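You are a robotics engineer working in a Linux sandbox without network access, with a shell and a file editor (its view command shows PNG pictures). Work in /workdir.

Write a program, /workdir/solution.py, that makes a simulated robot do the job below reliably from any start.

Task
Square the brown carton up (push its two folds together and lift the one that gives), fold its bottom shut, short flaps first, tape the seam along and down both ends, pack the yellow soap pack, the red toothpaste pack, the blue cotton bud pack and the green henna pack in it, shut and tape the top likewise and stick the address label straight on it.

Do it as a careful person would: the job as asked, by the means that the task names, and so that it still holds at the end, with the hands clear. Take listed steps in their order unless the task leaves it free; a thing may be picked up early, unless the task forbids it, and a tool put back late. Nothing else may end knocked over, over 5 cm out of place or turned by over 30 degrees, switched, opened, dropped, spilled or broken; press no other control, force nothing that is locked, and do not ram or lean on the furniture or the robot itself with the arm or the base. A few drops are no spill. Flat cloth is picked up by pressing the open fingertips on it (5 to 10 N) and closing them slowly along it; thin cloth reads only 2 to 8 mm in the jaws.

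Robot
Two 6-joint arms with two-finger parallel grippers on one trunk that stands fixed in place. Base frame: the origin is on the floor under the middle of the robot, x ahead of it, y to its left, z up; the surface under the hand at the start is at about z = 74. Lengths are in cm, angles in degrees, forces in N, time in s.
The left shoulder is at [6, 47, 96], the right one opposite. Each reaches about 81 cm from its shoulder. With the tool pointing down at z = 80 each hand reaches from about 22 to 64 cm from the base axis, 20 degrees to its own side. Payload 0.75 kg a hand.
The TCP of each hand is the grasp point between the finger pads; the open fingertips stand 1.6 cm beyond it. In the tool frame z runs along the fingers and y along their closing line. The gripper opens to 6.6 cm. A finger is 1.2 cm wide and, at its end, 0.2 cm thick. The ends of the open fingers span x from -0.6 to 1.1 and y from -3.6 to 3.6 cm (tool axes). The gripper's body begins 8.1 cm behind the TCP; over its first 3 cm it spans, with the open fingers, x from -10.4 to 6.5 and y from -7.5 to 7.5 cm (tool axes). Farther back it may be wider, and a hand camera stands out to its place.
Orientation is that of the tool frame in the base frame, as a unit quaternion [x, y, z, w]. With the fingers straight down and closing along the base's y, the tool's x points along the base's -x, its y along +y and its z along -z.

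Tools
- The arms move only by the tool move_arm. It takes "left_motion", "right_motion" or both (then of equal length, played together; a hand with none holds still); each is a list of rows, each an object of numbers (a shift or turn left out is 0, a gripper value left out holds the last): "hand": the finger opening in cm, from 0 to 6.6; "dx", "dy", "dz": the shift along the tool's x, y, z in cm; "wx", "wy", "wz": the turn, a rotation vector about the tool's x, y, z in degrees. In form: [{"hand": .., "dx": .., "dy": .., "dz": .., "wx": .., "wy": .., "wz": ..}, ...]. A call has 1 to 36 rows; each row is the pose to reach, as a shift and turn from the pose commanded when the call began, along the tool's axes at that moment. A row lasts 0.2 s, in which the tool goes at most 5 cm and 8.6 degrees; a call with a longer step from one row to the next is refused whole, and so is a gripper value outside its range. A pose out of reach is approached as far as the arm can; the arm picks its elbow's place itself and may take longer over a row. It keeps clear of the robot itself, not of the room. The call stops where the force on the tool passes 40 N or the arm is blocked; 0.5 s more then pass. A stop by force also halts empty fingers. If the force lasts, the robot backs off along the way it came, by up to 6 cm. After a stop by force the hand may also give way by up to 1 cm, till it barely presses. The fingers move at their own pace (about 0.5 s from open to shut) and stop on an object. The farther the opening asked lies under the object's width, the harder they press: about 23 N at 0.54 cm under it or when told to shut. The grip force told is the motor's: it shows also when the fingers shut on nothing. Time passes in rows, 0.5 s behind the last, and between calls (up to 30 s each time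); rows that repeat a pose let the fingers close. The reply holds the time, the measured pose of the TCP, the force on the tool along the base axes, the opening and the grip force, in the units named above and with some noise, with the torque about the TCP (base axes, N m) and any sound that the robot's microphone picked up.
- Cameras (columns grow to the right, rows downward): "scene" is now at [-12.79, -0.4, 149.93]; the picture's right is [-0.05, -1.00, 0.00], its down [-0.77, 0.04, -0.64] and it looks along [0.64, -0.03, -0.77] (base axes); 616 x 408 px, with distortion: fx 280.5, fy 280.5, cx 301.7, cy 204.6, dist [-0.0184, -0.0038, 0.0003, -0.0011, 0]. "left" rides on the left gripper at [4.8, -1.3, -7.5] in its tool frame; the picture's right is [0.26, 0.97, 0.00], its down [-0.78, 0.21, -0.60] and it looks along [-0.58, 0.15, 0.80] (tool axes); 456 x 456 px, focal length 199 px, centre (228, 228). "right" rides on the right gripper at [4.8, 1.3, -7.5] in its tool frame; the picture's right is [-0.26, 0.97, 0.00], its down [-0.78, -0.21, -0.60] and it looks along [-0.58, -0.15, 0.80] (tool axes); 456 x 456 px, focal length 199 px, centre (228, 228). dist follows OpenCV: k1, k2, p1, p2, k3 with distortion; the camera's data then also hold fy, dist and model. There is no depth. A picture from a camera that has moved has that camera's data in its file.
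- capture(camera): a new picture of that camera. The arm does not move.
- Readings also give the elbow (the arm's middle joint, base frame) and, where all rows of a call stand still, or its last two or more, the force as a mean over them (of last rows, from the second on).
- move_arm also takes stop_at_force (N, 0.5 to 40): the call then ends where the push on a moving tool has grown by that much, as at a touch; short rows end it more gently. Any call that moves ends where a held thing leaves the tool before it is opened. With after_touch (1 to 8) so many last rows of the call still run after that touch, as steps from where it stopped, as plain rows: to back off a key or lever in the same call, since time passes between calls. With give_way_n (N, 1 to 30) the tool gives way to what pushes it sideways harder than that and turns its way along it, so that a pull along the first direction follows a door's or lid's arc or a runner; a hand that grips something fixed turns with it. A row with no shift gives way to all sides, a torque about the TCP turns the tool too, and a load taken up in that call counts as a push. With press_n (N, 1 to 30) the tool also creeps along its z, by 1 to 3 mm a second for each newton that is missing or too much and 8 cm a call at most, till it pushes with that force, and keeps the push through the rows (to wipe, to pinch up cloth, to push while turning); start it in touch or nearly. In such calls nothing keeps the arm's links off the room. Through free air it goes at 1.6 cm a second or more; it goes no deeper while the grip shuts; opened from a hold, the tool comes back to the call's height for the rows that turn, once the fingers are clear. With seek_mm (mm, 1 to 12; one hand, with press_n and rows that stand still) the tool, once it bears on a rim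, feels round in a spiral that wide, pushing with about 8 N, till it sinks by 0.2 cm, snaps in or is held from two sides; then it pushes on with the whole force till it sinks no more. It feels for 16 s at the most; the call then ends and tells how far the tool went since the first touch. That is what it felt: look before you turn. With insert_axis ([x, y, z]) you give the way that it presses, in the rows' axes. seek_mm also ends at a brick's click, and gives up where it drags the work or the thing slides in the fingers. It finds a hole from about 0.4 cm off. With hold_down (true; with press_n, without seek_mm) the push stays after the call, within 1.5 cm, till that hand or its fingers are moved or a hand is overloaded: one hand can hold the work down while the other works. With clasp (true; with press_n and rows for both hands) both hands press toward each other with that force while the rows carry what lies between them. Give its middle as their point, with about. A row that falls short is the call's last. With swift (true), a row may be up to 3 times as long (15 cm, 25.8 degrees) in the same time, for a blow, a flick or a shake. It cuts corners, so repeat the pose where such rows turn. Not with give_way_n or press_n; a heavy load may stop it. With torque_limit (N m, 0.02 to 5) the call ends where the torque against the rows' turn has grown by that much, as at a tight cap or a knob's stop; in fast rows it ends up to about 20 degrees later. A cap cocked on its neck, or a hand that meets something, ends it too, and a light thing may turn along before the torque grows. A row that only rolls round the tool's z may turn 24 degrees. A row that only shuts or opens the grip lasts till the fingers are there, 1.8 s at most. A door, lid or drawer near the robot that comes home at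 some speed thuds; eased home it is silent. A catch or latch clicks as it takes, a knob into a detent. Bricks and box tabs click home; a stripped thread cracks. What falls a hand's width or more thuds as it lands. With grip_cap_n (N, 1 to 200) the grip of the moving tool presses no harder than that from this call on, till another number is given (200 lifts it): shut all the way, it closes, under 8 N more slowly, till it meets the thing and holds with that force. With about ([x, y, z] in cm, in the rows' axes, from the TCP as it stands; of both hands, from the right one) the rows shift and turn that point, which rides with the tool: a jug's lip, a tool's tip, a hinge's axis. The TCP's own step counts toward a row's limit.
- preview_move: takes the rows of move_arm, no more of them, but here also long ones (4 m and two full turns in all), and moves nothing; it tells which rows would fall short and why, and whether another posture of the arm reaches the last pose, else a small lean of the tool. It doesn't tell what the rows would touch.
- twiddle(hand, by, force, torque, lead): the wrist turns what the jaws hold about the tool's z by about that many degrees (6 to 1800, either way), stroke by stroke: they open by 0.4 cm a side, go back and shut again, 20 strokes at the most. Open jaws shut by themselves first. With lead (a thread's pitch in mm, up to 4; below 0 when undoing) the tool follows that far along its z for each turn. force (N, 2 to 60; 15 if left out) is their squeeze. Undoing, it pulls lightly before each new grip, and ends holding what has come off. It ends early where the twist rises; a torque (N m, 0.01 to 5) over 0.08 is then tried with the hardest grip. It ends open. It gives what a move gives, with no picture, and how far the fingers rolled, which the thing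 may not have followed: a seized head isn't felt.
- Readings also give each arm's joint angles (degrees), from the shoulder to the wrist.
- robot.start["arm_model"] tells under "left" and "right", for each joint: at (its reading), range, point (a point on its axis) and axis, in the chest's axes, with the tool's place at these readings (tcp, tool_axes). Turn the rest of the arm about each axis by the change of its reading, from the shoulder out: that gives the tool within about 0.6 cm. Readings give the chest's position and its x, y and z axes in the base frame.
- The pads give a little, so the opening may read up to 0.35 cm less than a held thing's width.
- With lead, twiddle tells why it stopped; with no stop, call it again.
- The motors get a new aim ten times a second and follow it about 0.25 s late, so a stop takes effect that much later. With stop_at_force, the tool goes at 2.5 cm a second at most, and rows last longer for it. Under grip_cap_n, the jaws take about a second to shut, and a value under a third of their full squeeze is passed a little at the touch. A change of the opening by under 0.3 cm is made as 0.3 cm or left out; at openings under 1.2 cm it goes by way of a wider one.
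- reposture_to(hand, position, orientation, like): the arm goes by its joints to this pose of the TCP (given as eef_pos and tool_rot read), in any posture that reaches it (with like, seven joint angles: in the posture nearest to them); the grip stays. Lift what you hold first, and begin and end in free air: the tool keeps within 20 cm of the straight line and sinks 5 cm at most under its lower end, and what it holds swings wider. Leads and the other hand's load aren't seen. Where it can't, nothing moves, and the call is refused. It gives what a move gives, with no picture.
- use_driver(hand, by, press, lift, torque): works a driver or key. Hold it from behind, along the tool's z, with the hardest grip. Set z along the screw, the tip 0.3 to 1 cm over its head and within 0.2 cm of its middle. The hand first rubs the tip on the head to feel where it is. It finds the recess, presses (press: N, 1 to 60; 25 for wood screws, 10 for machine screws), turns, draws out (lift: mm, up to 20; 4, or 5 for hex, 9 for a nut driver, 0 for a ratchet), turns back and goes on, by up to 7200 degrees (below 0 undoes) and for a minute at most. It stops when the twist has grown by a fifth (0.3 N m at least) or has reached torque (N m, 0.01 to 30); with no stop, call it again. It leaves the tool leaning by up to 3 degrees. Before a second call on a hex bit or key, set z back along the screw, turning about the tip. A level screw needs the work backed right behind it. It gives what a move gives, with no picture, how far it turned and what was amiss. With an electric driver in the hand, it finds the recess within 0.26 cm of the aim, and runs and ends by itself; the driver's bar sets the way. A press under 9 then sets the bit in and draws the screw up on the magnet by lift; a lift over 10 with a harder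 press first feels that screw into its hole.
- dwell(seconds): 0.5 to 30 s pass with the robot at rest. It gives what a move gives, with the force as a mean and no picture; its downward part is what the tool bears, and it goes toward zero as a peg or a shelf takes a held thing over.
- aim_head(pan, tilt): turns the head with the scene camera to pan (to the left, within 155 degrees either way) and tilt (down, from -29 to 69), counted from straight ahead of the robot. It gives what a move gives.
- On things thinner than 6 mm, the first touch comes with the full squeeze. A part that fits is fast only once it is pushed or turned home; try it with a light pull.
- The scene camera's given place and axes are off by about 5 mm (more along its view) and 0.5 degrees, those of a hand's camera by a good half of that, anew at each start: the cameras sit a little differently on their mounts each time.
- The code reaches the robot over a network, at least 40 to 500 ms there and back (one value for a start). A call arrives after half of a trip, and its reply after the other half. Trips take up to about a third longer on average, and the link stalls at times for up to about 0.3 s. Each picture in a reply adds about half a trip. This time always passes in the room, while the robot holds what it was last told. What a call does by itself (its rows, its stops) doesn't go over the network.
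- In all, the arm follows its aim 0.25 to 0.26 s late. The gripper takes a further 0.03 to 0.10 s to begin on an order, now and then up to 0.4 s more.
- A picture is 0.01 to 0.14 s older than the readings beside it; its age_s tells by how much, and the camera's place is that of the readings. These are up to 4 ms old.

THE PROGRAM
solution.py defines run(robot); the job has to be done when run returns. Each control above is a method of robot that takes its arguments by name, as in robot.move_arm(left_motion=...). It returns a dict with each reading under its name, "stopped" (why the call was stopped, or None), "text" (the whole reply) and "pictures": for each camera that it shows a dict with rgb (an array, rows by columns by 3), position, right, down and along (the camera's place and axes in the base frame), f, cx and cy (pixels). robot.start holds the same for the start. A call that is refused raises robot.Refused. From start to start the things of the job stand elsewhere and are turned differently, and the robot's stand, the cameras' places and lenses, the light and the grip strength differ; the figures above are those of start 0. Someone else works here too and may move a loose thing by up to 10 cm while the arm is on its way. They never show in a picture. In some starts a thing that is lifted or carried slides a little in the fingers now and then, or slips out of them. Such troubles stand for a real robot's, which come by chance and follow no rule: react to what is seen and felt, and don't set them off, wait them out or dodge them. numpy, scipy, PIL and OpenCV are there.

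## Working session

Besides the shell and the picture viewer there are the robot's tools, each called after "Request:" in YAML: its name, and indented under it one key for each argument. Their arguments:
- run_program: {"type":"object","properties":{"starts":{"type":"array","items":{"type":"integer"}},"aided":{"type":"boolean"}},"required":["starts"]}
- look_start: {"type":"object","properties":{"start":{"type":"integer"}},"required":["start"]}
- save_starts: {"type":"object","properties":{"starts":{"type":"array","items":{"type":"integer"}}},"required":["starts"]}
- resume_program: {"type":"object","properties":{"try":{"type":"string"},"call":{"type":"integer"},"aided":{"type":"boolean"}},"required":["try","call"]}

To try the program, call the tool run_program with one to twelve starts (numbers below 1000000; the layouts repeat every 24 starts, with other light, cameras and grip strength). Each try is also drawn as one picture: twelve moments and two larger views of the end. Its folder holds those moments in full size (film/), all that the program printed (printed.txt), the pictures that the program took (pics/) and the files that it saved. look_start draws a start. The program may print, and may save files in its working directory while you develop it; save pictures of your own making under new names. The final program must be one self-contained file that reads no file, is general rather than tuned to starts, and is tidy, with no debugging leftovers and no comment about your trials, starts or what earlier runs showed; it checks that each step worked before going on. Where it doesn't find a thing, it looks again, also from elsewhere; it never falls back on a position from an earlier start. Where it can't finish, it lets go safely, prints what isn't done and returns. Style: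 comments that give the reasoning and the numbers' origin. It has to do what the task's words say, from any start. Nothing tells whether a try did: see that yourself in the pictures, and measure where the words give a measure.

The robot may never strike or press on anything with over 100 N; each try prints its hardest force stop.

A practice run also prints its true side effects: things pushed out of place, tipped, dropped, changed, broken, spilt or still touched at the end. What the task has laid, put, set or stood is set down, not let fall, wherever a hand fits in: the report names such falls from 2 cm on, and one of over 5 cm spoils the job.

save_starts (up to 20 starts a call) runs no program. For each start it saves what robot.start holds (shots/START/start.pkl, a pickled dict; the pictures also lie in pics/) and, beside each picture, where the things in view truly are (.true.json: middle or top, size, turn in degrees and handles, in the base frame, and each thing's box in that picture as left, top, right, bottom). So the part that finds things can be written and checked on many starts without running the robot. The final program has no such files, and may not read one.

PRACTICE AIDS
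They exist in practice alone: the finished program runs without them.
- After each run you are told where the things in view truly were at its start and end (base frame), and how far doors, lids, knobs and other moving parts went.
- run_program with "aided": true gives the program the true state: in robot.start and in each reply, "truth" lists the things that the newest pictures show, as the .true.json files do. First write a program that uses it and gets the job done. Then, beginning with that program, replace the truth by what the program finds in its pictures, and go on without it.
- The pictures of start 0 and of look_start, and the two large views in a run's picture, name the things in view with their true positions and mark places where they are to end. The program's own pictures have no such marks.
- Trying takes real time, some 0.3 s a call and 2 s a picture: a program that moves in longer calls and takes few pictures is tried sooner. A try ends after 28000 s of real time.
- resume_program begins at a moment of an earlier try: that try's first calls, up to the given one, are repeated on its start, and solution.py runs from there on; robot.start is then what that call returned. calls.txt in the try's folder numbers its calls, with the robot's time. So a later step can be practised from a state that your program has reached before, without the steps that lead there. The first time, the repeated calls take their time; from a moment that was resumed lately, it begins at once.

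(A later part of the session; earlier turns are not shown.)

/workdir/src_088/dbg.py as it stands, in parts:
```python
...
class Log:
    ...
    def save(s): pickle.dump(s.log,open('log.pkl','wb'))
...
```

Request:
run_program:
  starts: [112,113,114,115,116,117,118,119,120,121,122,123]

```text
start 112: the program ran to its end; ended at 894 s after 423 calls; force stops 0; side effects: none; picture: runs/088_start112/film.png
truly, at the start (base frame, cm): yellow soap pack middle [49.5, 27.4, 76.4], turned 86.0 degrees; brown carton inside top [44.6, 4.8, 81.8], turned -100.0 degrees; red toothpaste pack middle [40.7, 30.4, 76.4], turned 86.0 degrees; blue cotton bud pack middle [41.8, 45.5, 76.6], turned 86.0 degrees; green henna pack middle [50.6, 42.4, 76.5], turned 86.0 degrees; address label middle [57.4, -49.4, 82.3], turned -93.0 degrees; brown carton back bottom flap middle [37.8, -9.2, 75.1], turned to 0.0 degrees (shut 90.0, open 0.0); brown carton back wall middle [46.3, -10.6, 75.1], turned to 178.0 degrees (shut 90.0, open 0.0); brown carton front bottom flap middle [40.3, 5.6, 74.2], turned to 0.0 degrees (shut 90.0, open 0.0); brown carton left bottom flap middle [41.2, 9.0, 74.8], turned to 0.0 degrees (shut 90.0, open 0.0); brown carton left wall middle [49.4, 7.6, 74.8], turned to 2.0 degrees (shut 90.0, open 0.0); brown carton back top flap middle [54.8, -12.1, 75.1], turned to 0.0 degrees (shut 90.0, open 0.0); beige parts board middle [46.1, 36.2, 74.4], turned -4.0 degrees; brown carton front top flap middle [57.3, 2.7, 74.2], turned to 0.0 degrees (shut 90.0, open 0.0); brown carton left top flap middle [57.5, 6.2, 74.8], turned to 0.0 degrees (shut 90.0, open 0.0); red tape gun middle [54.4, -35.5, 77.7], turned -3.0 degrees
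truly, at the end (base frame, cm): brown carton middle [43.2, -15.2, 79.0], turned 179.0 degrees; yellow soap pack middle [41.4, -4.2, 76.2], turned 175.0 degrees; red toothpaste pack middle [41.1, -11.1, 76.3], turned 180.0 degrees; blue cotton bud pack middle [41.8, -3.0, 79.6], turned 172.0 degrees; green henna pack middle [40.7, -10.9, 79.6], turned 178.0 degrees; address label middle [43.4, -10.8, 84.0], turned -90.0 degrees; red tape gun middle [54.8, -35.4, 77.7], turned -3.0 degrees; black parts board middle [54.2, -42.3, 74.4], turned -93.0 degrees; label feeder middle [60.0, -49.5, 78.5], turned -93.0 degrees; brown carton front top flap middle [43.3, -11.4, 83.8], turned to 90.3 degrees (shut 90.0, open 0.0); beige parts board middle [46.1, 36.2, 74.4], turned -4.0 degrees; brown carton right top flap middle [35.8, -7.3, 83.4], turned to 90.0 degrees (shut 90.0, open 0.0); brown carton left top flap middle [50.6, -7.7, 82.7], turned to 100.8 degrees (shut 90.0, open 0.0); brown carton front bottom flap middle [43.3, -11.4, 74.2], turned to 90.0 degrees (shut 90.0, open 0.0); brown carton back top flap middle [43.0, -3.6, 83.8], turned to 90.1 degrees (shut 90.0, open 0.0); brown carton right wall middle [31.9, -7.3, 79.0], turned to 88.6 degrees (shut 90.0, open 0.0)
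truly, parts that move: brown carton back bottom flap turns from 90 (shut) to 0 (open) degrees: 0 at the start, 0 to 90.9 on the way, 90 at the end; brown carton back wall turns from 90 (shut) to 0 (open) degrees: 178 at the start, 45 to 178 on the way, 91.4 at the end; brown carton front bottom flap turns from 90 (shut) to 0 (open) degrees: 0 at the start, 0 to 90.9 on the way, 90 at the end; brown carton left bottom flap turns from 90 (shut) to 0 (open) degrees: 0 at the start, 0 to 169.6 on the way, 89.7 at the end; brown carton left wall turns from 90 (shut) to 0 (open) degrees: 2 at the start, 2 to 135 on the way, 88.6 at the end; brown carton back top flap turns from 90 (shut) to 0 (open) degrees: 0 at the start, -102.7 to 90.7 on the way, 90.1 at the end; brown carton front top flap turns from 90 (shut) to 0 (open) degrees: 0 at the start, -101 to 91.4 on the way, 90.3 at the end; brown carton left top flap turns from 90 (shut) to 0 (open) degrees: 0 at the start, 0 to 169 on the way, 100.8 at the end
The carton is packed, taped and labelled.

start 113: the program ran to its end; ended at 952 s after 424 calls; force stops 0; side effects: none; picture: runs/088_start113/film.png
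truly, at the start (base frame, cm): yellow soap pack middle [30.3, 26.8, 76.4], turned 0.0 degrees; brown carton inside top [32.8, 6.6, 81.8], turned -97.0 degrees; red toothpaste pack middle [32.6, 35.8, 76.4], turned 0.0 degrees; blue cotton bud pack middle [47.8, 35.8, 76.6], turned 0.0 degrees; green henna pack middle [45.3, 26.8, 76.5], turned 0.0 degrees; address label middle [43.9, -46.1, 82.3], turned -94.0 degrees; brown carton back bottom flap middle [26.7, -7.8, 75.1], turned to 0.0 degrees (shut 90.0, open 0.0); brown carton back wall middle [35.3, -8.8, 75.1], turned to 178.0 degrees (shut 90.0, open 0.0); brown carton front bottom flap middle [28.4, 7.1, 74.2], turned to 0.0 degrees (shut 90.0, open 0.0); brown carton left bottom flap middle [29.2, 10.5, 74.8], turned to 0.0 degrees (shut 90.0, open 0.0); brown carton back top flap middle [43.8, -9.8, 75.1], turned to 0.0 degrees (shut 90.0, open 0.0); beige parts board middle [38.8, 30.8, 74.4], turned -90.0 degrees; brown carton left wall middle [37.4, 9.6, 74.8], turned to 2.0 degrees (shut 90.0, open 0.0); brown carton front top flap middle [45.6, 5.1, 74.2], turned to 0.0 degrees (shut 90.0, open 0.0); brown carton left top flap middle [45.6, 8.6, 74.8], turned to 0.0 degrees (shut 90.0, open 0.0); red tape gun middle [41.4, -32.0, 77.7], turned -4.0 degrees
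truly, at the end (base frame, cm): brown carton middle [43.0, -15.2, 79.0], turned 179.0 degrees; yellow soap pack middle [41.8, -2.6, 76.2], turned -1.0 degrees; brown carton inside top [43.0, -7.5, 74.8], turned 179.0 degrees; red toothpaste pack middle [41.0, -11.9, 76.3], turned 0.0 degrees; blue cotton bud pack middle [40.2, -8.2, 77.1], turned -1.0 degrees; green henna pack middle [40.4, -12.5, 79.6], turned -1.0 degrees; address label middle [43.1, -10.4, 84.0], turned -89.0 degrees; label feeder middle [46.5, -46.3, 78.5], turned -95.0 degrees; red tape gun middle [42.1, -31.7, 77.7], turned -4.0 degrees; black parts board middle [40.9, -38.8, 74.4], turned -94.0 degrees; brown carton front top flap middle [43.0, -11.4, 83.8], turned to 90.3 degrees (shut 90.0, open 0.0); beige parts board middle [38.8, 30.8, 74.4], turned -90.0 degrees; yellow t-shirt middle [61.9, 51.2, 77.4], its own corners (two of the hem, then the upper outer ends) [[57.9, 49.0, 74.5], [61.6, 48.8, 74.6], [68.2, 43.3, 74.5], [61.7, 57.3, 77.8]], the middle of its top edge [66.5, 53.5, 74.6], 19% lying open; white wash tub middle [61.8, 50.0, 78.0], turned -90.0 degrees; brown carton right top flap middle [35.6, -7.4, 83.4], turned to 90.0 degrees (shut 90.0, open 0.0); brown carton left top flap middle [50.5, -7.6, 82.5], turned to 104.2 degrees (shut 90.0, open 0.0)
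truly, parts that move: brown carton back bottom flap turns from 90 (shut) to 0 (open) degrees: 0 at the start, 0 to 91.4 on the way, 90 at the end; brown carton back wall turns from 90 (shut) to 0 (open) degrees: 178 at the start, 45 to 178 on the way, 90.4 at the end; brown carton front bottom flap turns from 90 (shut) to 0 (open) degrees: 0 at the start, 0 to 91.3 on the way, 90 at the end; brown carton left bottom flap turns from 90 (shut) to 0 (open) degrees: 0 at the start, 0 to 169.2 on the way, 89.7 at the end; brown carton back top flap turns from 90 (shut) to 0 (open) degrees: 0 at the start, -99.9 to 90.9 on the way, 90.1 at the end; brown carton left wall turns from 90 (shut) to 0 (open) degrees: 2 at the start, 2 to 135 on the way, 89.6 at the end; brown carton front top flap turns from 90 (shut) to 0 (open) degrees: 0 at the start, -98.2 to 91.3 on the way, 90.3 at the end; brown carton left top flap turns from 90 (shut) to 0 (open) degrees: 0 at the start, 0 to 172 on the way, 104.2 at the end
The carton is packed, taped and labelled.

start 114: the program ran to its end; ended at 923 s after 447 calls; force stops 0; side effects: none; picture: runs/088_start114/film.png
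truly, at the start (base frame, cm): brown carton middle [47.6, 5.7, 74.2], turned -100.0 degrees; yellow soap pack middle [42.6, 25.5, 76.4], turned 1.0 degrees; brown carton inside top [43.4, 6.4, 81.8], turned -100.0 degrees; red toothpaste pack middle [44.8, 34.5, 76.4], turned 1.0 degrees; blue cotton bud pack middle [60.0, 34.7, 76.6], turned 1.0 degrees; green henna pack middle [57.6, 25.7, 76.5], turned 1.0 degrees; address label middle [55.3, -45.7, 82.3], turned -83.0 degrees; brown carton back bottom flap middle [36.4, -7.5, 75.1], turned to 0.0 degrees (shut 90.0, open 0.0); beige parts board middle [51.1, 29.6, 74.4], turned -89.0 degrees; brown carton back wall middle [44.9, -9.1, 75.1], turned to 178.0 degrees (shut 90.0, open 0.0); brown carton left bottom flap middle [40.1, 10.6, 74.8], turned to 0.0 degrees (shut 90.0, open 0.0); brown carton left wall middle [48.2, 9.1, 74.8], turned to 2.0 degrees (shut 90.0, open 0.0); brown carton front bottom flap middle [39.1, 7.2, 74.2], turned to 0.0 degrees (shut 90.0, open 0.0); brown carton back top flap middle [53.3, -10.6, 75.1], turned to 0.0 degrees (shut 90.0, open 0.0); brown carton left top flap middle [56.3, 7.6, 74.8], turned to 0.0 degrees (shut 90.0, open 0.0); brown carton front top flap middle [56.1, 4.1, 74.2], turned to 0.0 degrees (shut 90.0, open 0.0)
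truly, at the end (base frame, cm): brown carton middle [41.3, -15.9, 79.0], turned 178.0 degrees; yellow soap pack middle [39.6, -4.8, 76.2], turned -5.0 degrees; red toothpaste pack middle [39.0, -11.9, 76.3], turned -1.0 degrees; blue cotton bud pack middle [39.6, -3.5, 79.6], turned -6.0 degrees; green henna pack middle [38.5, -11.7, 79.6], turned -4.0 degrees; address label middle [41.9, -11.7, 84.0], turned -92.0 degrees; red tape gun middle [51.0, -32.3, 77.7], turned 6.0 degrees; black parts board middle [51.0, -39.2, 74.4], turned -83.0 degrees; label feeder middle [57.9, -45.4, 78.5], turned -83.0 degrees; brown carton front top flap middle [41.4, -12.1, 83.8], turned to 90.3 degrees (shut 90.0, open 0.0); brown carton right top flap middle [34.0, -7.9, 83.4], turned to 90.0 degrees (shut 90.0, open 0.0); beige parts board middle [51.1, 29.6, 74.4], turned -89.0 degrees; brown carton left top flap middle [48.8, -8.6, 82.6], turned to 103.0 degrees (shut 90.0, open 0.0); brown carton front bottom flap middle [41.4, -12.1, 74.2], turned to 90.0 degrees (shut 90.0, open 0.0); brown carton back top flap middle [41.3, -4.4, 83.8], turned to 90.2 degrees (shut 90.0, open 0.0); brown carton right wall middle [30.2, -7.9, 79.0], turned to 88.4 degrees (shut 90.0, open 0.0)
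truly, parts that move: brown carton back bottom flap turns from 90 (shut) to 0 (open) degrees: 0 at the start, 0 to 91.1 on the way, 90 at the end; brown carton back wall turns from 90 (shut) to 0 (open) degrees: 178 at the start, 45 to 178 on the way, 91.6 at the end; brown carton left bottom flap turns from 90 (shut) to 0 (open) degrees: 0 at the start, 0 to 168.2 on the way, 89.7 at the end; brown carton left wall turns from 90 (shut) to 0 (open) degrees: 2 at the start, 2 to 135 on the way, 88.4 at the end; brown carton front bottom flap turns from 90 (shut) to 0 (open) degrees: 0 at the start, 0 to 90.8 on the way, 90 at the end; brown carton back top flap turns from 90 (shut) to 0 (open) degrees: 0 at the start, -102.3 to 90.7 on the way, 90.2 at the end; brown carton left top flap turns from 90 (shut) to 0 (open) degrees: 0 at the start, 0 to 172 on the way, 103 at the end; brown carton front top flap turns from 90 (shut) to 0 (open) degrees: 0 at the start, -97.1 to 91.4 on the way, 90.3 at the end
The carton is packed, taped and labelled.

start 115: the program ran to its end; ended at 901 s after 431 calls; force stops 0; side effects: none; picture: runs/088_start115/film.png
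truly, at the start (base frame, cm): brown carton middle [47.7, 1.5, 74.2], turned -90.0 degrees; yellow soap pack middle [40.3, 21.8, 76.4], turned 0.0 degrees; brown carton inside top [43.5, 1.5, 81.8], turned -90.0 degrees; red toothpaste pack middle [42.6, 30.8, 76.4], turned 0.0 degrees; blue cotton bud pack middle [57.8, 30.8, 76.6], turned 0.0 degrees; green henna pack middle [55.3, 21.8, 76.5], turned 0.0 degrees; address label middle [52.3, -48.0, 82.3], turned -90.0 degrees; brown carton back bottom flap middle [39.1, -13.5, 75.1], turned to 0.0 degrees (shut 90.0, open 0.0); beige parts board middle [48.8, 25.8, 74.4], turned -90.0 degrees; brown carton front bottom flap middle [39.1, 1.5, 74.2], turned to 0.0 degrees (shut 90.0, open 0.0); brown carton left bottom flap middle [39.5, 5.0, 74.8], turned to 0.0 degrees (shut 90.0, open 0.0); brown carton left wall middle [47.7, 5.0, 74.8], turned to 2.0 degrees (shut 90.0, open 0.0); brown carton back wall middle [47.7, -13.5, 75.1], turned to 178.0 degrees (shut 90.0, open 0.0); brown carton left top flap middle [56.0, 5.0, 74.8], turned to 0.0 degrees (shut 90.0, open 0.0); brown carton front top flap middle [56.4, 1.5, 74.2], turned to 0.0 degrees (shut 90.0, open 0.0); brown carton back top flap middle [56.4, -13.5, 75.1], turned to 0.0 degrees (shut 90.0, open 0.0)
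truly, at the end (base frame, cm): brown carton middle [41.4, -15.6, 79.0], turned 178.0 degrees; yellow soap pack middle [39.7, -4.9, 76.2], turned -6.0 degrees; red toothpaste pack middle [39.7, -11.5, 76.3], turned -2.0 degrees; blue cotton bud pack middle [40.0, -3.4, 79.6], turned -9.0 degrees; green henna pack middle [39.4, -11.0, 79.6], turned -2.0 degrees; address label middle [42.2, -11.4, 84.0], turned -92.0 degrees; red tape gun middle [49.2, -33.8, 77.7], turned 0.0 degrees; black parts board middle [48.8, -41.0, 74.4], turned -90.0 degrees; label feeder middle [54.9, -48.0, 78.5], turned -90.0 degrees; brown carton front top flap middle [41.5, -11.8, 83.8], turned to 90.3 degrees (shut 90.0, open 0.0); brown carton right top flap middle [34.2, -7.6, 83.4], turned to 90.0 degrees (shut 90.0, open 0.0); brown carton left top flap middle [49.0, -8.2, 82.9], turned to 98.3 degrees (shut 90.0, open 0.0); beige parts board middle [48.8, 25.8, 74.4], turned -90.0 degrees; brown carton front bottom flap middle [41.5, -11.8, 74.2], turned to 90.0 degrees (shut 90.0, open 0.0); brown carton back top flap middle [41.6, -4.0, 83.8], turned to 90.2 degrees (shut 90.0, open 0.0); brown carton left wall middle [52.8, -8.2, 79.0], turned to 89.3 degrees (shut 90.0, open 0.0)
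truly, parts that move: brown carton back bottom flap turns from 90 (shut) to 0 (open) degrees: 0 at the start, 0 to 91.2 on the way, 90 at the end; brown carton front bottom flap turns from 90 (shut) to 0 (open) degrees: 0 at the start, 0 to 90.9 on the way, 90 at the end; brown carton left bottom flap turns from 90 (shut) to 0 (open) degrees: 0 at the start, 0 to 172 on the way, 89.7 at the end; brown carton left wall turns from 90 (shut) to 0 (open) degrees: 2 at the start, 2 to 135 on the way, 89.3 at the end; brown carton back wall turns from 90 (shut) to 0 (open) degrees: 178 at the start, 45 to 178 on the way, 90.7 at the end; brown carton left top flap turns from 90 (shut) to 0 (open) degrees: 0 at the start, 0 to 165.9 on the way, 98.3 at the end; brown carton front top flap turns from 90 (shut) to 0 (open) degrees: 0 at the start, -98 to 91.4 on the way, 90.3 at the end; brown carton back top flap turns from 90 (shut) to 0 (open) degrees: 0 at the start, -100.5 to 91 on the way, 90.2 at the end
The carton is packed, taped and labelled.

start 116: the program ran to its end; ended at 902 s after 439 calls; force stops 0; side effects: none; picture: runs/088_start116/film.png
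truly, at the start (base frame, cm): brown carton middle [37.7, 5.7, 74.2], turned -106.0 degrees; yellow soap pack middle [32.4, 25.9, 76.4], turned 2.0 degrees; brown carton inside top [33.6, 6.8, 81.8], turned -106.0 degrees; red toothpaste pack middle [34.5, 34.9, 76.4], turned 2.0 degrees; blue cotton bud pack middle [49.7, 35.3, 76.6], turned 2.0 degrees; green henna pack middle [47.4, 26.3, 76.5], turned 2.0 degrees; address label middle [44.8, -47.8, 82.3], turned -87.0 degrees; brown carton back wall middle [33.6, -8.7, 75.1], turned to 178.0 degrees (shut 90.0, open 0.0); brown carton back top flap middle [41.9, -11.1, 75.1], turned to 0.0 degrees (shut 90.0, open 0.0); brown carton back bottom flap middle [25.3, -6.4, 75.1], turned to 0.0 degrees (shut 90.0, open 0.0); brown carton left wall middle [38.6, 9.1, 74.8], turned to 2.0 degrees (shut 90.0, open 0.0); brown carton front top flap middle [46.0, 3.3, 74.2], turned to 0.0 degrees (shut 90.0, open 0.0); brown carton front bottom flap middle [29.4, 8.1, 74.2], turned to 0.0 degrees (shut 90.0, open 0.0); brown carton left top flap middle [46.6, 6.8, 74.8], turned to 0.0 degrees (shut 90.0, open 0.0); brown carton left bottom flap middle [30.7, 11.3, 74.8], turned to 0.0 degrees (shut 90.0, open 0.0); beige parts board middle [40.8, 30.1, 74.4], turned -88.0 degrees
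truly, at the end (base frame, cm): brown carton middle [42.7, -15.7, 79.0], turned 179.0 degrees; yellow soap pack middle [41.1, -4.6, 76.2], turned -5.0 degrees; red toothpaste pack middle [40.1, -11.7, 76.3], turned -1.0 degrees; blue cotton bud pack middle [40.8, -3.4, 79.6], turned -6.0 degrees; green henna pack middle [40.0, -11.2, 79.6], turned -2.0 degrees; address label middle [43.0, -11.6, 84.0], turned -92.0 degrees; red tape gun middle [41.5, -33.9, 77.7], turned 2.0 degrees; label feeder middle [47.4, -47.6, 78.5], turned -87.0 degrees; black parts board middle [40.9, -40.9, 74.4], turned -87.0 degrees; brown carton front top flap middle [42.8, -11.9, 83.8], turned to 90.3 degrees (shut 90.0, open 0.0); beige parts board middle [40.8, 30.1, 74.4], turned -88.0 degrees; yellow t-shirt middle [61.9, 51.2, 77.4], its own corners (two of the hem, then the upper outer ends) [[57.9, 49.0, 74.5], [61.6, 48.8, 74.6], [68.2, 43.3, 74.5], [61.7, 57.3, 77.8]], the middle of its top edge [66.5, 53.5, 74.6], 19% lying open; white wash tub middle [61.8, 50.0, 78.0], turned -90.0 degrees; brown carton right top flap middle [35.3, -7.9, 83.4], turned to 90.0 degrees (shut 90.0, open 0.0); brown carton left top flap middle [50.1, -8.2, 82.5], turned to 104.0 degrees (shut 90.0, open 0.0); brown carton front bottom flap middle [42.8, -11.9, 74.2], turned to 90.0 degrees (shut 90.0, open 0.0)
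truly, parts that move: brown carton back wall turns from 90 (shut) to 0 (open) degrees: 178 at the start, 45 to 178 on the way, 91.3 at the end; brown carton back top flap turns from 90 (shut) to 0 (open) degrees: 0 at the start, -101.9 to 90.7 on the way, 90.2 at the end; brown carton back bottom flap turns from 90 (shut) to 0 (open) degrees: 0 at the start, 0 to 91.1 on the way, 90 at the end; brown carton left wall turns from 90 (shut) to 0 (open) degrees: 2 at the start, 2 to 135 on the way, 88.7 at the end; brown carton front top flap turns from 90 (shut) to 0 (open) degrees: 0 at the start, -99.3 to 91.5 on the way, 90.3 at the end; brown carton front bottom flap turns from 90 (shut) to 0 (open) degrees: 0 at the start, 0 to 91 on the way, 90 at the end; brown carton left top flap turns from 90 (shut) to 0 (open) degrees: 0 at the start, 0 to 172 on the way, 104 at the end; brown carton left bottom flap turns from 90 (shut) to 0 (open) degrees: 0 at the start, 0 to 172 on the way, 89.7 at the end
The carton is packed, taped and labelled.

start 117: the program ran to its end; ended at 952 s after 427 calls; force stops 0; side effects: none; picture: runs/088_start117/film.png
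truly, at the start (base frame, cm): yellow soap pack middle [35.3, 21.8, 76.4], turned 0.0 degrees; brown carton inside top [42.5, 1.9, 81.8], turned -105.0 degrees; red toothpaste pack middle [37.6, 30.8, 76.4], turned 0.0 degrees; blue cotton bud pack middle [52.8, 30.8, 76.6], turned 0.0 degrees; green henna pack middle [50.3, 21.8, 76.5], turned 0.0 degrees; address label middle [48.4, -48.6, 82.3], turned -91.0 degrees; brown carton back bottom flap middle [34.2, -11.4, 75.1], turned to 0.0 degrees (shut 90.0, open 0.0); brown carton back wall middle [42.6, -13.7, 75.1], turned to 178.0 degrees (shut 90.0, open 0.0); brown carton front bottom flap middle [38.2, 3.0, 74.2], turned to 0.0 degrees (shut 90.0, open 0.0); brown carton back top flap middle [50.9, -16.0, 75.1], turned to 0.0 degrees (shut 90.0, open 0.0); brown carton left bottom flap middle [39.5, 6.3, 74.8], turned to 0.0 degrees (shut 90.0, open 0.0); brown carton left wall middle [47.4, 4.1, 74.8], turned to 2.0 degrees (shut 90.0, open 0.0); red tape gun middle [45.1, -34.7, 77.7], turned -1.0 degrees; brown carton front top flap middle [54.8, -1.5, 74.2], turned to 0.0 degrees (shut 90.0, open 0.0); brown carton left top flap middle [55.4, 2.0, 74.8], turned to 0.0 degrees (shut 90.0, open 0.0); beige parts board middle [43.8, 25.8, 74.4], turned -90.0 degrees
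truly, at the end (base frame, cm): brown carton middle [42.3, -15.8, 79.0], turned 179.0 degrees; yellow soap pack middle [40.7, -5.1, 76.2], turned -2.0 degrees; red toothpaste pack middle [39.7, -11.7, 76.3], turned -1.0 degrees; blue cotton bud pack middle [40.9, -4.7, 79.6], turned -3.0 degrees; green henna pack middle [39.8, -11.6, 79.6], turned -1.0 degrees; address label middle [42.3, -11.5, 84.0], turned -91.0 degrees; red tape gun middle [45.7, -35.0, 77.7], turned 3.0 degrees; label feeder middle [51.0, -48.7, 78.5], turned -91.0 degrees; black parts board middle [45.0, -41.6, 74.4], turned -91.0 degrees; brown carton front top flap middle [42.3, -12.0, 83.8], turned to 90.3 degrees (shut 90.0, open 0.0); brown carton right top flap middle [34.7, -7.9, 83.4], turned to 90.0 degrees (shut 90.0, open 0.0); brown carton left top flap middle [49.5, -8.4, 82.6], turned to 101.6 degrees (shut 90.0, open 0.0); beige parts board middle [43.8, 25.8, 74.4], turned -90.0 degrees; brown carton front bottom flap middle [42.3, -12.0, 74.2], turned to 90.0 degrees (shut 90.0, open 0.0); yellow t-shirt middle [66.9, 46.2, 77.4], its own corners (two of the hem, then the upper outer ends) [[62.9, 44.0, 74.5], [66.6, 43.8, 74.6], [73.2, 38.3, 74.5], [66.7, 52.3, 77.8]], the middle of its top edge [71.5, 48.5, 74.6], 19% lying open; brown carton back top flap middle [41.8, -4.3, 83.8], turned to 90.1 degrees (shut 90.0, open 0.0)
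truly, parts that move: brown carton back bottom flap turns from 90 (shut) to 0 (open) degrees: 0 at the start, -1.5 to 90.7 on the way, 90 at the end; brown carton back wall turns from 90 (shut) to 0 (open) degrees: 178 at the start, 45 to 178 on the way, 92.5 at the end; brown carton front bottom flap turns from 90 (shut) to 0 (open) degrees: 0 at the start, -1.5 to 90.6 on the way, 90 at the end; brown carton back top flap turns from 90 (shut) to 0 (open) degrees: 0 at the start, -97.4 to 90.4 on the way, 90.1 at the end; brown carton left bottom flap turns from 90 (shut) to 0 (open) degrees: 0 at the start, 0 to 170.2 on the way, 89.7 at the end; brown carton left wall turns from 90 (shut) to 0 (open) degrees: 2 at the start, 2 to 135 on the way, 87.5 at the end; brown carton front top flap turns from 90 (shut) to 0 (open) degrees: 0 at the start, -97 to 90.7 on the way, 90.3 at the end; brown carton left top flap turns from 90 (shut) to 0 (open) degrees: 0 at the start, 0 to 170.6 on the way, 101.6 at the end
The carton is packed, taped and labelled.

start 118: the program ran to its end; ended at 972 s after 448 calls; force stops 0; side effects: none; picture: runs/088_start118/film.png
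truly, at the start (base frame, cm): yellow soap pack middle [40.3, 26.8, 76.4], turned 0.0 degrees; brown carton inside top [40.7, 7.5, 81.8], turned -101.0 degrees; red toothpaste pack middle [42.6, 35.8, 76.4], turned 0.0 degrees; blue cotton bud pack middle [57.8, 35.8, 76.6], turned 0.0 degrees; green henna pack middle [55.3, 26.8, 76.5], turned 0.0 degrees; address label middle [56.0, -47.4, 82.3], turned -89.0 degrees; brown carton back bottom flap middle [33.4, -6.3, 75.1], turned to 0.0 degrees (shut 90.0, open 0.0); brown carton back wall middle [41.9, -8.0, 75.1], turned to 178.0 degrees (shut 90.0, open 0.0); brown carton back top flap middle [50.4, -9.7, 75.1], turned to 0.0 degrees (shut 90.0, open 0.0); brown carton front bottom flap middle [36.4, 8.4, 74.2], turned to 0.0 degrees (shut 90.0, open 0.0); brown carton left bottom flap middle [37.5, 11.8, 74.8], turned to 0.0 degrees (shut 90.0, open 0.0); brown carton left wall middle [45.6, 10.2, 74.8], turned to 2.0 degrees (shut 90.0, open 0.0); beige parts board middle [48.8, 30.8, 74.4], turned -90.0 degrees; brown carton front top flap middle [53.3, 5.0, 74.2], turned to 0.0 degrees (shut 90.0, open 0.0); brown carton left top flap middle [53.6, 8.5, 74.8], turned to 0.0 degrees (shut 90.0, open 0.0); red tape gun middle [52.2, -33.6, 77.7], turned 1.0 degrees
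truly, at the end (base frame, cm): brown carton middle [42.2, -16.3, 79.0], turned 178.0 degrees; yellow soap pack middle [40.7, -5.1, 76.2], turned -6.0 degrees; brown carton inside top [42.5, -8.6, 74.8], turned 178.0 degrees; red toothpaste pack middle [39.5, -12.0, 76.3], turned -2.0 degrees; blue cotton bud pack middle [40.5, -3.9, 79.6], turned -6.0 degrees; green henna pack middle [39.4, -11.8, 79.6], turned -2.0 degrees; address label middle [42.5, -11.6, 84.0], turned -91.0 degrees; red tape gun middle [52.8, -33.4, 77.7], turned 1.0 degrees; black parts board middle [52.4, -40.5, 74.4], turned -89.0 degrees; label feeder middle [58.6, -47.4, 78.5], turned -89.0 degrees; brown carton front top flap middle [42.3, -12.5, 83.8], turned to 90.3 degrees (shut 90.0, open 0.0); beige parts board middle [48.8, 30.8, 74.4], turned -90.0 degrees; brown carton right top flap middle [34.9, -8.3, 83.4], turned to 90.0 degrees (shut 90.0, open 0.0); brown carton left top flap middle [49.7, -8.9, 82.5], turned to 104.3 degrees (shut 90.0, open 0.0); brown carton front bottom flap middle [42.3, -12.5, 74.2], turned to 90.0 degrees (shut 90.0, open 0.0); brown carton back top flap middle [42.2, -4.8, 83.8], turned to 90.1 degrees (shut 90.0, open 0.0)
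truly, parts that move: brown carton back bottom flap turns from 90 (shut) to 0 (open) degrees: 0 at the start, 0 to 91 on the way, 90 at the end; brown carton back wall turns from 90 (shut) to 0 (open) degrees: 178 at the start, 45 to 178 on the way, 91.6 at the end; brown carton back top flap turns from 90 (shut) to 0 (open) degrees: 0 at the start, -100.1 to 90.8 on the way, 90.1 at the end; brown carton front bottom flap turns from 90 (shut) to 0 (open) degrees: 0 at the start, 0 to 90.9 on the way, 90 at the end; brown carton left bottom flap turns from 90 (shut) to 0 (open) degrees: 0 at the start, 0 to 172 on the way, 89.7 at the end; brown carton left wall turns from 90 (shut) to 0 (open) degrees: 2 at the start, 2 to 135 on the way, 88.4 at the end; brown carton front top flap turns from 90 (shut) to 0 (open) degrees: 0 at the start, -98.4 to 91.6 on the way, 90.3 at the end; brown carton left top flap turns from 90 (shut) to 0 (open) degrees: 0 at the start, 0 to 172 on the way, 104.3 at the end
squaring the carton up: the carton slid away
The carton is packed, taped and labelled.

start 119: the program ran to its end; ended at 998 s after 438 calls; force stops 0; side effects: none; picture: runs/088_start119/film.png
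truly, at the start (base frame, cm): yellow soap pack middle [41.0, 26.4, 76.4], turned 0.0 degrees; brown carton inside top [45.6, 6.8, 81.8], turned -99.0 degrees; red toothpaste pack middle [43.4, 35.3, 76.4], turned 0.0 degrees; blue cotton bud pack middle [58.6, 35.2, 76.6], turned 0.0 degrees; green henna pack middle [56.0, 26.2, 76.5], turned 0.0 degrees; address label middle [51.2, -46.8, 82.3], turned -90.0 degrees; brown carton back bottom flap middle [38.9, -7.4, 75.1], turned to 0.0 degrees (shut 90.0, open 0.0); brown carton left bottom flap middle [42.1, 10.8, 74.8], turned to 0.0 degrees (shut 90.0, open 0.0); brown carton back wall middle [47.4, -8.7, 75.1], turned to 178.0 degrees (shut 90.0, open 0.0); brown carton front bottom flap middle [41.2, 7.4, 74.2], turned to 0.0 degrees (shut 90.0, open 0.0); brown carton left wall middle [50.2, 9.6, 74.8], turned to 2.0 degrees (shut 90.0, open 0.0); beige parts board middle [49.6, 30.3, 74.4], turned -90.0 degrees; brown carton back top flap middle [56.0, -10.0, 75.1], turned to 0.0 degrees (shut 90.0, open 0.0)
truly, at the end (base frame, cm): brown carton middle [42.2, -15.3, 79.0], turned 179.0 degrees; yellow soap pack middle [40.3, -3.7, 76.2], turned -4.0 degrees; red toothpaste pack middle [40.1, -10.9, 76.3], turned 0.0 degrees; blue cotton bud pack middle [40.4, -2.7, 79.6], turned -1.0 degrees; green henna pack middle [40.0, -11.0, 79.6], turned -1.0 degrees; address label middle [42.9, -11.1, 84.0], turned -91.0 degrees; red tape gun middle [48.2, -33.2, 77.7], turned -1.0 degrees; label feeder middle [53.9, -46.8, 78.5], turned -90.0 degrees; black parts board middle [47.7, -39.8, 74.4], turned -90.0 degrees; brown carton front top flap middle [42.3, -11.5, 83.8], turned to 90.3 degrees (shut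 90.0, open 0.0); beige parts board middle [49.6, 30.3, 74.4], turned -90.0 degrees; brown carton right top flap middle [34.8, -7.4, 83.4], turned to 90.0 degrees (shut 90.0, open 0.0); brown carton left top flap middle [49.7, -7.8, 82.5], turned to 103.1 degrees (shut 90.0, open 0.0); brown carton front bottom flap middle [42.3, -11.5, 74.2], turned to 90.0 degrees (shut 90.0, open 0.0); brown carton back top flap middle [42.1, -3.7, 83.8], turned to 90.1 degrees (shut 90.0, open 0.0); brown carton left wall middle [53.4, -7.8, 79.0], turned to 88.6 degrees (shut 90.0, open 0.0)
truly, parts that move: brown carton back bottom flap turns from 90 (shut) to 0 (open) degrees: 0 at the start, 0 to 91.1 on the way, 90 at the end; brown carton left bottom flap turns from 90 (shut) to 0 (open) degrees: 0 at the start, 0 to 172 on the way, 89.7 at the end; brown carton back wall turns from 90 (shut) to 0 (open) degrees: 178 at the start, 45 to 178 on the way, 91.4 at the end; brown carton front bottom flap turns from 90 (shut) to 0 (open) degrees: 0 at the start, 0 to 91 on the way, 90 at the end; brown carton left wall turns from 90 (shut) to 0 (open) degrees: 2 at the start, 2 to 135 on the way, 88.6 at the end; brown carton back top flap turns from 90 (shut) to 0 (open) degrees: 0 at the start, -104.3 to 90.7 on the way, 90.1 at the end; brown carton left top flap turns from 90 (shut) to 0 (open) degrees: 0 at the start, 0 to 168.8 on the way, 103.1 at the end; brown carton front top flap turns from 90 (shut) to 0 (open) degrees: 0 at the start, -98.8 to 91.5 on the way, 90.3 at the end
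The carton is packed, taped and labelled.

start 120: the program ran to its end; ended at 913 s after 433 calls; force stops 0; side effects: none; picture: runs/088_start120/film.png
truly, at the start (base frame, cm): brown carton middle [39.5, 2.9, 74.2], turned -87.0 degrees; yellow soap pack middle [30.3, 21.8, 76.4], turned 0.0 degrees; brown carton inside top [35.3, 2.7, 81.8], turned -87.0 degrees; red toothpaste pack middle [32.6, 30.8, 76.4], turned 0.0 degrees; blue cotton bud pack middle [47.8, 30.8, 76.6], turned 0.0 degrees; green henna pack middle [45.3, 21.8, 76.5], turned 0.0 degrees; address label middle [41.5, -48.3, 82.3], turned -94.0 degrees; brown carton back bottom flap middle [31.6, -12.5, 75.1], turned to 0.0 degrees (shut 90.0, open 0.0); brown carton back wall middle [40.2, -12.0, 75.1], turned to 178.0 degrees (shut 90.0, open 0.0); brown carton front bottom flap middle [30.9, 2.5, 74.2], turned to 0.0 degrees (shut 90.0, open 0.0); brown carton left bottom flap middle [31.1, 6.0, 74.8], turned to 0.0 degrees (shut 90.0, open 0.0); brown carton left wall middle [39.4, 6.4, 74.8], turned to 2.0 degrees (shut 90.0, open 0.0); brown carton back top flap middle [48.9, -11.6, 75.1], turned to 0.0 degrees (shut 90.0, open 0.0); brown carton front top flap middle [48.2, 3.3, 74.2], turned to 0.0 degrees (shut 90.0, open 0.0); brown carton left top flap middle [47.6, 6.8, 74.8], turned to 0.0 degrees (shut 90.0, open 0.0); beige parts board middle [38.8, 25.8, 74.4], turned -90.0 degrees
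truly, at the end (base frame, cm): brown carton middle [41.7, -15.2, 79.0], turned 179.0 degrees; yellow soap pack middle [40.1, -4.1, 76.2], turned -4.0 degrees; red toothpaste pack middle [39.4, -10.7, 76.3], turned 0.0 degrees; blue cotton bud pack middle [40.0, -4.0, 79.6], turned -1.0 degrees; green henna pack middle [39.3, -11.0, 79.6], turned -2.0 degrees; address label middle [41.6, -10.6, 84.0], turned -91.0 degrees; red tape gun middle [40.1, -34.0, 77.7], turned -4.0 degrees; label feeder middle [44.1, -48.4, 78.5], turned -94.0 degrees; black parts board middle [38.5, -41.1, 74.4], turned -94.0 degrees; brown carton front top flap middle [41.7, -11.3, 83.8], turned to 90.3 degrees (shut 90.0, open 0.0); yellow t-shirt middle [62.0, 46.3, 77.4], its own corners (two of the hem, then the upper outer ends) [[57.9, 44.2, 74.5], [61.6, 44.0, 74.6], [68.2, 38.4, 74.5], [61.8, 52.4, 77.9]], the middle of its top edge [66.6, 48.6, 74.6], 20% lying open; brown carton right top flap middle [34.2, -7.3, 83.4], turned to 90.0 degrees (shut 90.0, open 0.0); brown carton left top flap middle [49.1, -7.6, 82.5], turned to 104.0 degrees (shut 90.0, open 0.0); white wash tub middle [61.8, 45.2, 78.0], turned -91.0 degrees; beige parts board middle [38.8, 25.8, 74.4], turned -90.0 degrees; brown carton front bottom flap middle [41.7, -11.3, 74.2], turned to 90.0 degrees (shut 90.0, open 0.0)
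truly, parts that move: brown carton back bottom flap turns from 90 (shut) to 0 (open) degrees: 0 at the start, 0 to 91.2 on the way, 90 at the end; brown carton back wall turns from 90 (shut) to 0 (open) degrees: 178 at the start, 45 to 178 on the way, 91.2 at the end; brown carton front bottom flap turns from 90 (shut) to 0 (open) degrees: 0 at the start, 0 to 91 on the way, 90 at the end; brown carton left bottom flap turns from 90 (shut) to 0 (open) degrees: 0 at the start, 0 to 172 on the way, 89.7 at the end; brown carton left wall turns from 90 (shut) to 0 (open) degrees: 2 at the start, 2 to 135 on the way, 88.8 at the end; brown carton back top flap turns from 90 (shut) to 0 (open) degrees: 0 at the start, -101.9 to 90.7 on the way, 90.2 at the end; brown carton front top flap turns from 90 (shut) to 0 (open) degrees: 0 at the start, -98.7 to 91.5 on the way, 90.3 at the end; brown carton left top flap turns from 90 (shut) to 0 (open) degrees: 0 at the start, 0 to 172 on the way, 104 at the end
The carton is packed, taped and labelled.

start 121: the program ran to its end; ended at 883 s after 432 calls; force stops 0; side effects: none; picture: runs/088_start121/film.png
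truly, at the start (base frame, cm): yellow soap pack middle [42.9, 26.1, 76.4], turned 0.0 degrees; brown carton inside top [41.0, 5.6, 81.8], turned -80.0 degrees; red toothpaste pack middle [45.2, 35.1, 76.4], turned 0.0 degrees; blue cotton bud pack middle [60.4, 35.2, 76.6], turned 0.0 degrees; green henna pack middle [57.9, 26.2, 76.5], turned 0.0 degrees; address label middle [53.6, -48.1, 82.3], turned -96.0 degrees; brown carton back bottom flap middle [39.2, -9.9, 75.1], turned to 0.0 degrees (shut 90.0, open 0.0); brown carton front bottom flap middle [36.6, 4.8, 74.2], turned to 0.0 degrees (shut 90.0, open 0.0); brown carton back wall middle [47.7, -8.5, 75.1], turned to 178.0 degrees (shut 90.0, open 0.0); brown carton left bottom flap middle [36.4, 8.4, 74.8], turned to 0.0 degrees (shut 90.0, open 0.0); brown carton left wall middle [44.5, 9.8, 74.8], turned to 2.0 degrees (shut 90.0, open 0.0); brown carton back top flap middle [56.2, -7.0, 75.1], turned to 0.0 degrees (shut 90.0, open 0.0); brown carton front top flap middle [53.6, 7.8, 74.2], turned to 0.0 degrees (shut 90.0, open 0.0); brown carton left top flap middle [52.7, 11.2, 74.8], turned to 0.0 degrees (shut 90.0, open 0.0); beige parts board middle [51.4, 30.1, 74.4], turned -90.0 degrees; red tape gun middle [51.6, -34.0, 77.7], turned -6.0 degrees
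truly, at the end (base frame, cm): brown carton middle [41.9, -16.2, 79.0], turned 179.0 degrees; yellow soap pack middle [40.2, -5.5, 76.2], turned -8.0 degrees; red toothpaste pack middle [39.6, -12.1, 76.3], turned -2.0 degrees; blue cotton bud pack middle [40.2, -4.2, 79.6], turned -11.0 degrees; green henna pack middle [39.2, -12.0, 79.6], turned -3.0 degrees; address label middle [42.3, -11.8, 84.0], turned -91.0 degrees; red tape gun middle [52.4, -34.1, 77.7], turned -6.0 degrees; black parts board middle [50.9, -40.8, 74.4], turned -96.0 degrees; label feeder middle [56.2, -48.4, 78.5], turned -96.0 degrees; brown carton front top flap middle [41.9, -12.4, 83.8], turned to 90.3 degrees (shut 90.0, open 0.0); beige parts board middle [51.4, 30.1, 74.4], turned -90.0 degrees; brown carton right top flap middle [34.6, -8.5, 83.4], turned to 90.0 degrees (shut 90.0, open 0.0); brown carton left top flap middle [49.5, -8.6, 82.5], turned to 104.0 degrees (shut 90.0, open 0.0); brown carton front bottom flap middle [41.9, -12.4, 74.2], turned to 90.0 degrees (shut 90.0, open 0.0); brown carton back top flap middle [42.0, -4.7, 83.8], turned to 90.2 degrees (shut 90.0, open 0.0); brown carton right wall middle [30.8, -8.4, 79.0], turned to 89.9 degrees (shut 90.0, open 0.0)
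truly, parts that move: brown carton back bottom flap turns from 90 (shut) to 0 (open) degrees: 0 at the start, 0 to 91.5 on the way, 90 at the end; brown carton front bottom flap turns from 90 (shut) to 0 (open) degrees: 0 at the start, 0 to 91.3 on the way, 90 at the end; brown carton back wall turns from 90 (shut) to 0 (open) degrees: 178 at the start, 45 to 178 on the way, 90.1 at the end; brown carton left bottom flap turns from 90 (shut) to 0 (open) degrees: 0 at the start, 0 to 172 on the way, 89.7 at the end; brown carton left wall turns from 90 (shut) to 0 (open) degrees: 2 at the start, 2 to 135 on the way, 89.9 at the end; brown carton back top flap turns from 90 (shut) to 0 (open) degrees: 0 at the start, -105.6 to 90.7 on the way, 90.2 at the end; brown carton front top flap turns from 90 (shut) to 0 (open) degrees: 0 at the start, -97.3 to 91.2 on the way, 90.3 at the end; brown carton left top flap turns from 90 (shut) to 0 (open) degrees: 0 at the start, 0 to 172 on the way, 104 at the end
The carton is packed, taped and labelled.

start 122: the program ran to its end; ended at 889 s after 434 calls; force stops 0; side effects: none; picture: runs/088_start122/film.png
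truly, at the start (base frame, cm): brown carton middle [42.7, 1.5, 74.2], turned -90.0 degrees; yellow soap pack middle [35.3, 21.8, 76.4], turned 0.0 degrees; brown carton inside top [38.5, 1.5, 81.8], turned -90.0 degrees; red toothpaste pack middle [37.6, 30.8, 76.4], turned 0.0 degrees; blue cotton bud pack middle [52.8, 30.8, 76.6], turned 0.0 degrees; green henna pack middle [50.3, 21.8, 76.5], turned 0.0 degrees; address label middle [47.3, -48.0, 82.3], turned -90.0 degrees; brown carton back bottom flap middle [34.1, -13.5, 75.1], turned to 0.0 degrees (shut 90.0, open 0.0); brown carton front bottom flap middle [34.1, 1.5, 74.2], turned to 0.0 degrees (shut 90.0, open 0.0); brown carton back wall middle [42.7, -13.5, 75.1], turned to 178.0 degrees (shut 90.0, open 0.0); brown carton left bottom flap middle [34.5, 5.0, 74.8], turned to 0.0 degrees (shut 90.0, open 0.0); brown carton left wall middle [42.7, 5.0, 74.8], turned to 2.0 degrees (shut 90.0, open 0.0); brown carton back top flap middle [51.4, -13.5, 75.1], turned to 0.0 degrees (shut 90.0, open 0.0); brown carton front top flap middle [51.4, 1.5, 74.2], turned to 0.0 degrees (shut 90.0, open 0.0); beige parts board middle [43.8, 25.8, 74.4], turned -90.0 degrees; brown carton left top flap middle [51.0, 5.0, 74.8], turned to 0.0 degrees (shut 90.0, open 0.0)
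truly, at the end (base frame, cm): brown carton middle [42.5, -16.0, 79.0], turned 179.0 degrees; yellow soap pack middle [41.0, -4.8, 76.2], turned -4.0 degrees; red toothpaste pack middle [39.9, -11.8, 76.3], turned -1.0 degrees; blue cotton bud pack middle [40.4, -3.7, 79.6], turned -7.0 degrees; green henna pack middle [39.9, -11.5, 79.6], turned -2.0 degrees; address label middle [42.3, -11.8, 84.0], turned -91.0 degrees; red tape gun middle [44.5, -33.4, 77.7], turned 0.0 degrees; label feeder middle [49.9, -48.0, 78.5], turned -90.0 degrees; black parts board middle [43.8, -41.0, 74.4], turned -90.0 degrees; brown carton front top flap middle [42.6, -12.2, 83.8], turned to 90.3 degrees (shut 90.0, open 0.0); brown carton right top flap middle [35.2, -8.2, 83.4], turned to 90.0 degrees (shut 90.0, open 0.0); brown carton left top flap middle [50.1, -8.5, 82.5], turned to 104.0 degrees (shut 90.0, open 0.0); beige parts board middle [43.8, 25.8, 74.4], turned -90.0 degrees; brown carton front bottom flap middle [42.6, -12.2, 74.2], turned to 90.0 degrees (shut 90.0, open 0.0); yellow t-shirt middle [66.9, 46.2, 77.4], its own corners (two of the hem, then the upper outer ends) [[62.9, 44.0, 74.5], [66.6, 43.8, 74.6], [73.2, 38.3, 74.5], [66.7, 52.3, 77.8]], the middle of its top edge [71.5, 48.5, 74.6], 19% lying open; brown carton back top flap middle [42.5, -4.4, 83.8], turned to 90.2 degrees (shut 90.0, open 0.0)
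truly, parts that move: brown carton back bottom flap turns from 90 (shut) to 0 (open) degrees: 0 at the start, 0 to 91.3 on the way, 90 at the end; brown carton front bottom flap turns from 90 (shut) to 0 (open) degrees: 0 at the start, 0 to 91.1 on the way, 90 at the end; brown carton back wall turns from 90 (shut) to 0 (open) degrees: 178 at the start, 45 to 178 on the way, 90.8 at the end; brown carton left bottom flap turns from 90 (shut) to 0 (open) degrees: 0 at the start, 0 to 172 on the way, 89.7 at the end; brown carton left wall turns from 90 (shut) to 0 (open) degrees: 2 at the start, 2 to 135 on the way, 89.2 at the end; brown carton back top flap turns from 90 (shut) to 0 (open) degrees: 0 at the start, -99.9 to 90.9 on the way, 90.2 at the end; brown carton front top flap turns from 90 (shut) to 0 (open) degrees: 0 at the start, -99.1 to 91.4 on the way, 90.3 at the end; brown carton left top flap turns from 90 (shut) to 0 (open) degrees: 0 at the start, 0 to 172 on the way, 104 at the end
The carton is packed, taped and labelled.

start 123: the program ran to its end; ended at 872 s after 428 calls; force stops 0; side effects: none; picture: runs/088_start123/film.png
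truly, at the start (base frame, cm): brown carton middle [43.7, 5.0, 74.2], turned -81.0 degrees; yellow soap pack middle [43.1, 26.2, 76.4], turned 0.0 degrees; brown carton inside top [39.6, 4.3, 81.8], turned -81.0 degrees; red toothpaste pack middle [45.4, 35.1, 76.4], turned 0.0 degrees; blue cotton bud pack middle [60.6, 35.1, 76.6], turned 0.0 degrees; green henna pack middle [58.1, 26.1, 76.5], turned 0.0 degrees; address label middle [55.0, -48.0, 82.3], turned -93.0 degrees; brown carton back bottom flap middle [37.6, -11.2, 75.1], turned to 0.0 degrees (shut 90.0, open 0.0); brown carton front bottom flap middle [35.2, 3.6, 74.2], turned to 0.0 degrees (shut 90.0, open 0.0); brown carton left bottom flap middle [35.0, 7.2, 74.8], turned to 0.0 degrees (shut 90.0, open 0.0); brown carton back wall middle [46.1, -9.8, 75.1], turned to 178.0 degrees (shut 90.0, open 0.0); brown carton left wall middle [43.1, 8.5, 74.8], turned to 2.0 degrees (shut 90.0, open 0.0); brown carton back top flap middle [54.6, -8.4, 75.1], turned to 0.0 degrees (shut 90.0, open 0.0); brown carton front top flap middle [52.2, 6.4, 74.2], turned to 0.0 degrees (shut 90.0, open 0.0); brown carton left top flap middle [51.3, 9.8, 74.8], turned to 0.0 degrees (shut 90.0, open 0.0); beige parts board middle [51.6, 30.1, 74.4], turned -90.0 degrees
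truly, at the end (base frame, cm): brown carton middle [42.7, -15.8, 79.0], turned 179.0 degrees; yellow soap pack middle [41.0, -4.8, 76.2], turned -4.0 degrees; brown carton inside top [42.8, -8.2, 74.8], turned 179.0 degrees; red toothpaste pack middle [39.6, -9.9, 76.3], turned 0.0 degrees; blue cotton bud pack middle [41.0, -4.5, 79.6], turned -3.0 degrees; green henna pack middle [40.2, -11.4, 79.5], turned -3.0 degrees; address label middle [42.7, -11.6, 84.0], turned -91.0 degrees; red tape gun middle [52.8, -33.5, 77.7], turned -2.0 degrees; black parts board middle [51.8, -40.8, 74.4], turned -93.0 degrees; label feeder middle [57.6, -48.1, 78.5], turned -93.0 degrees; brown carton front top flap middle [42.7, -12.0, 83.8], turned to 90.3 degrees (shut 90.0, open 0.0); beige parts board middle [51.6, 30.1, 74.4], turned -90.0 degrees; brown carton right top flap middle [35.3, -8.0, 83.4], turned to 90.0 degrees (shut 90.0, open 0.0); brown carton left top flap middle [50.1, -8.4, 82.5], turned to 104.0 degrees (shut 90.0, open 0.0); brown carton front bottom flap middle [42.7, -12.0, 74.2], turned to 90.0 degrees (shut 90.0, open 0.0); brown carton back top flap middle [42.5, -4.3, 83.8], turned to 90.2 degrees (shut 90.0, open 0.0)
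truly, parts that move: brown carton back bottom flap turns from 90 (shut) to 0 (open) degrees: 0 at the start, 0 to 91.2 on the way, 90 at the end; brown carton front bottom flap turns from 90 (shut) to 0 (open) degrees: 0 at the start, 0 to 91 on the way, 90 at the end; brown carton left bottom flap turns from 90 (shut) to 0 (open) degrees: 0 at the start, 0 to 172 on the way, 99.8 at the end; brown carton back wall turns from 90 (shut) to 0 (open) degrees: 178 at the start, 45 to 178 on the way, 91.3 at the end; brown carton left wall turns from 90 (shut) to 0 (open) degrees: 2 at the start, 2 to 135 on the way, 88.7 at the end; brown carton back top flap turns from 90 (shut) to 0 (open) degrees: 0 at the start, -102.1 to 90.7 on the way, 90.2 at the end; brown carton front top flap turns from 90 (shut) to 0 (open) degrees: 0 at the start, -100.1 to 91.5 on the way, 90.3 at the end; brown carton left top flap turns from 90 (shut) to 0 (open) degrees: 0 at the start, 0 to 172 on the way, 104 at the end
The carton is packed, taped and labelled.
```

```bash
cd /workdir
python3 - <<'P'
from PIL import Image, ImageDraw
import glob
ims=[]
for s in range(112,124):
    f=sorted(glob.glob(f'/workdir/runs/088_start{s}/pics/*_scene.png'))[-1]
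    im=Image.open(f).convert('RGB'); w,h=im.size
    im=im.crop((w//2-30,h//2-30,w//2+90,h//2+90)).resize((300,300),Image.LANCZOS)
    ImageDraw.Draw(im).text((5,5),str(s),fill=(255,255,0)); ims.append(im)
L=sorted(glob.glob('/workdir/runs/088_start113/pics/*_left.png'))
S=sorted(glob.glob('/workdir/runs/088_start113/pics/*_scene.png'))
k=int(L[-1].split('/')[-1][:3])
for f in [L[-4],L[-1]]+[f for f in S if int(f.split('/')[-1][:3])>k][:6:2]+[[f for f in S if int(f.split('/')[-1][:3])>k][4+0]][:0]:
    im=Image.open(f).convert('RGB')
    if 'scene' in f: im=im.crop((240,150,420,330))
    im=im.resize((300,300),Image.LANCZOS); ImageDraw.Draw(im).text((5,5),'113 '+f.split('/')[-1],fill=(255,255,0)); ims.append(im)
W=Image.new('RGB',(300*6,300*3))
for i,im in enumerate(ims): W.paste(im,(300*(i%6),300*(i//6)))
W.save('/workdir/v/t.png')
P
```

```text
(no output)
```

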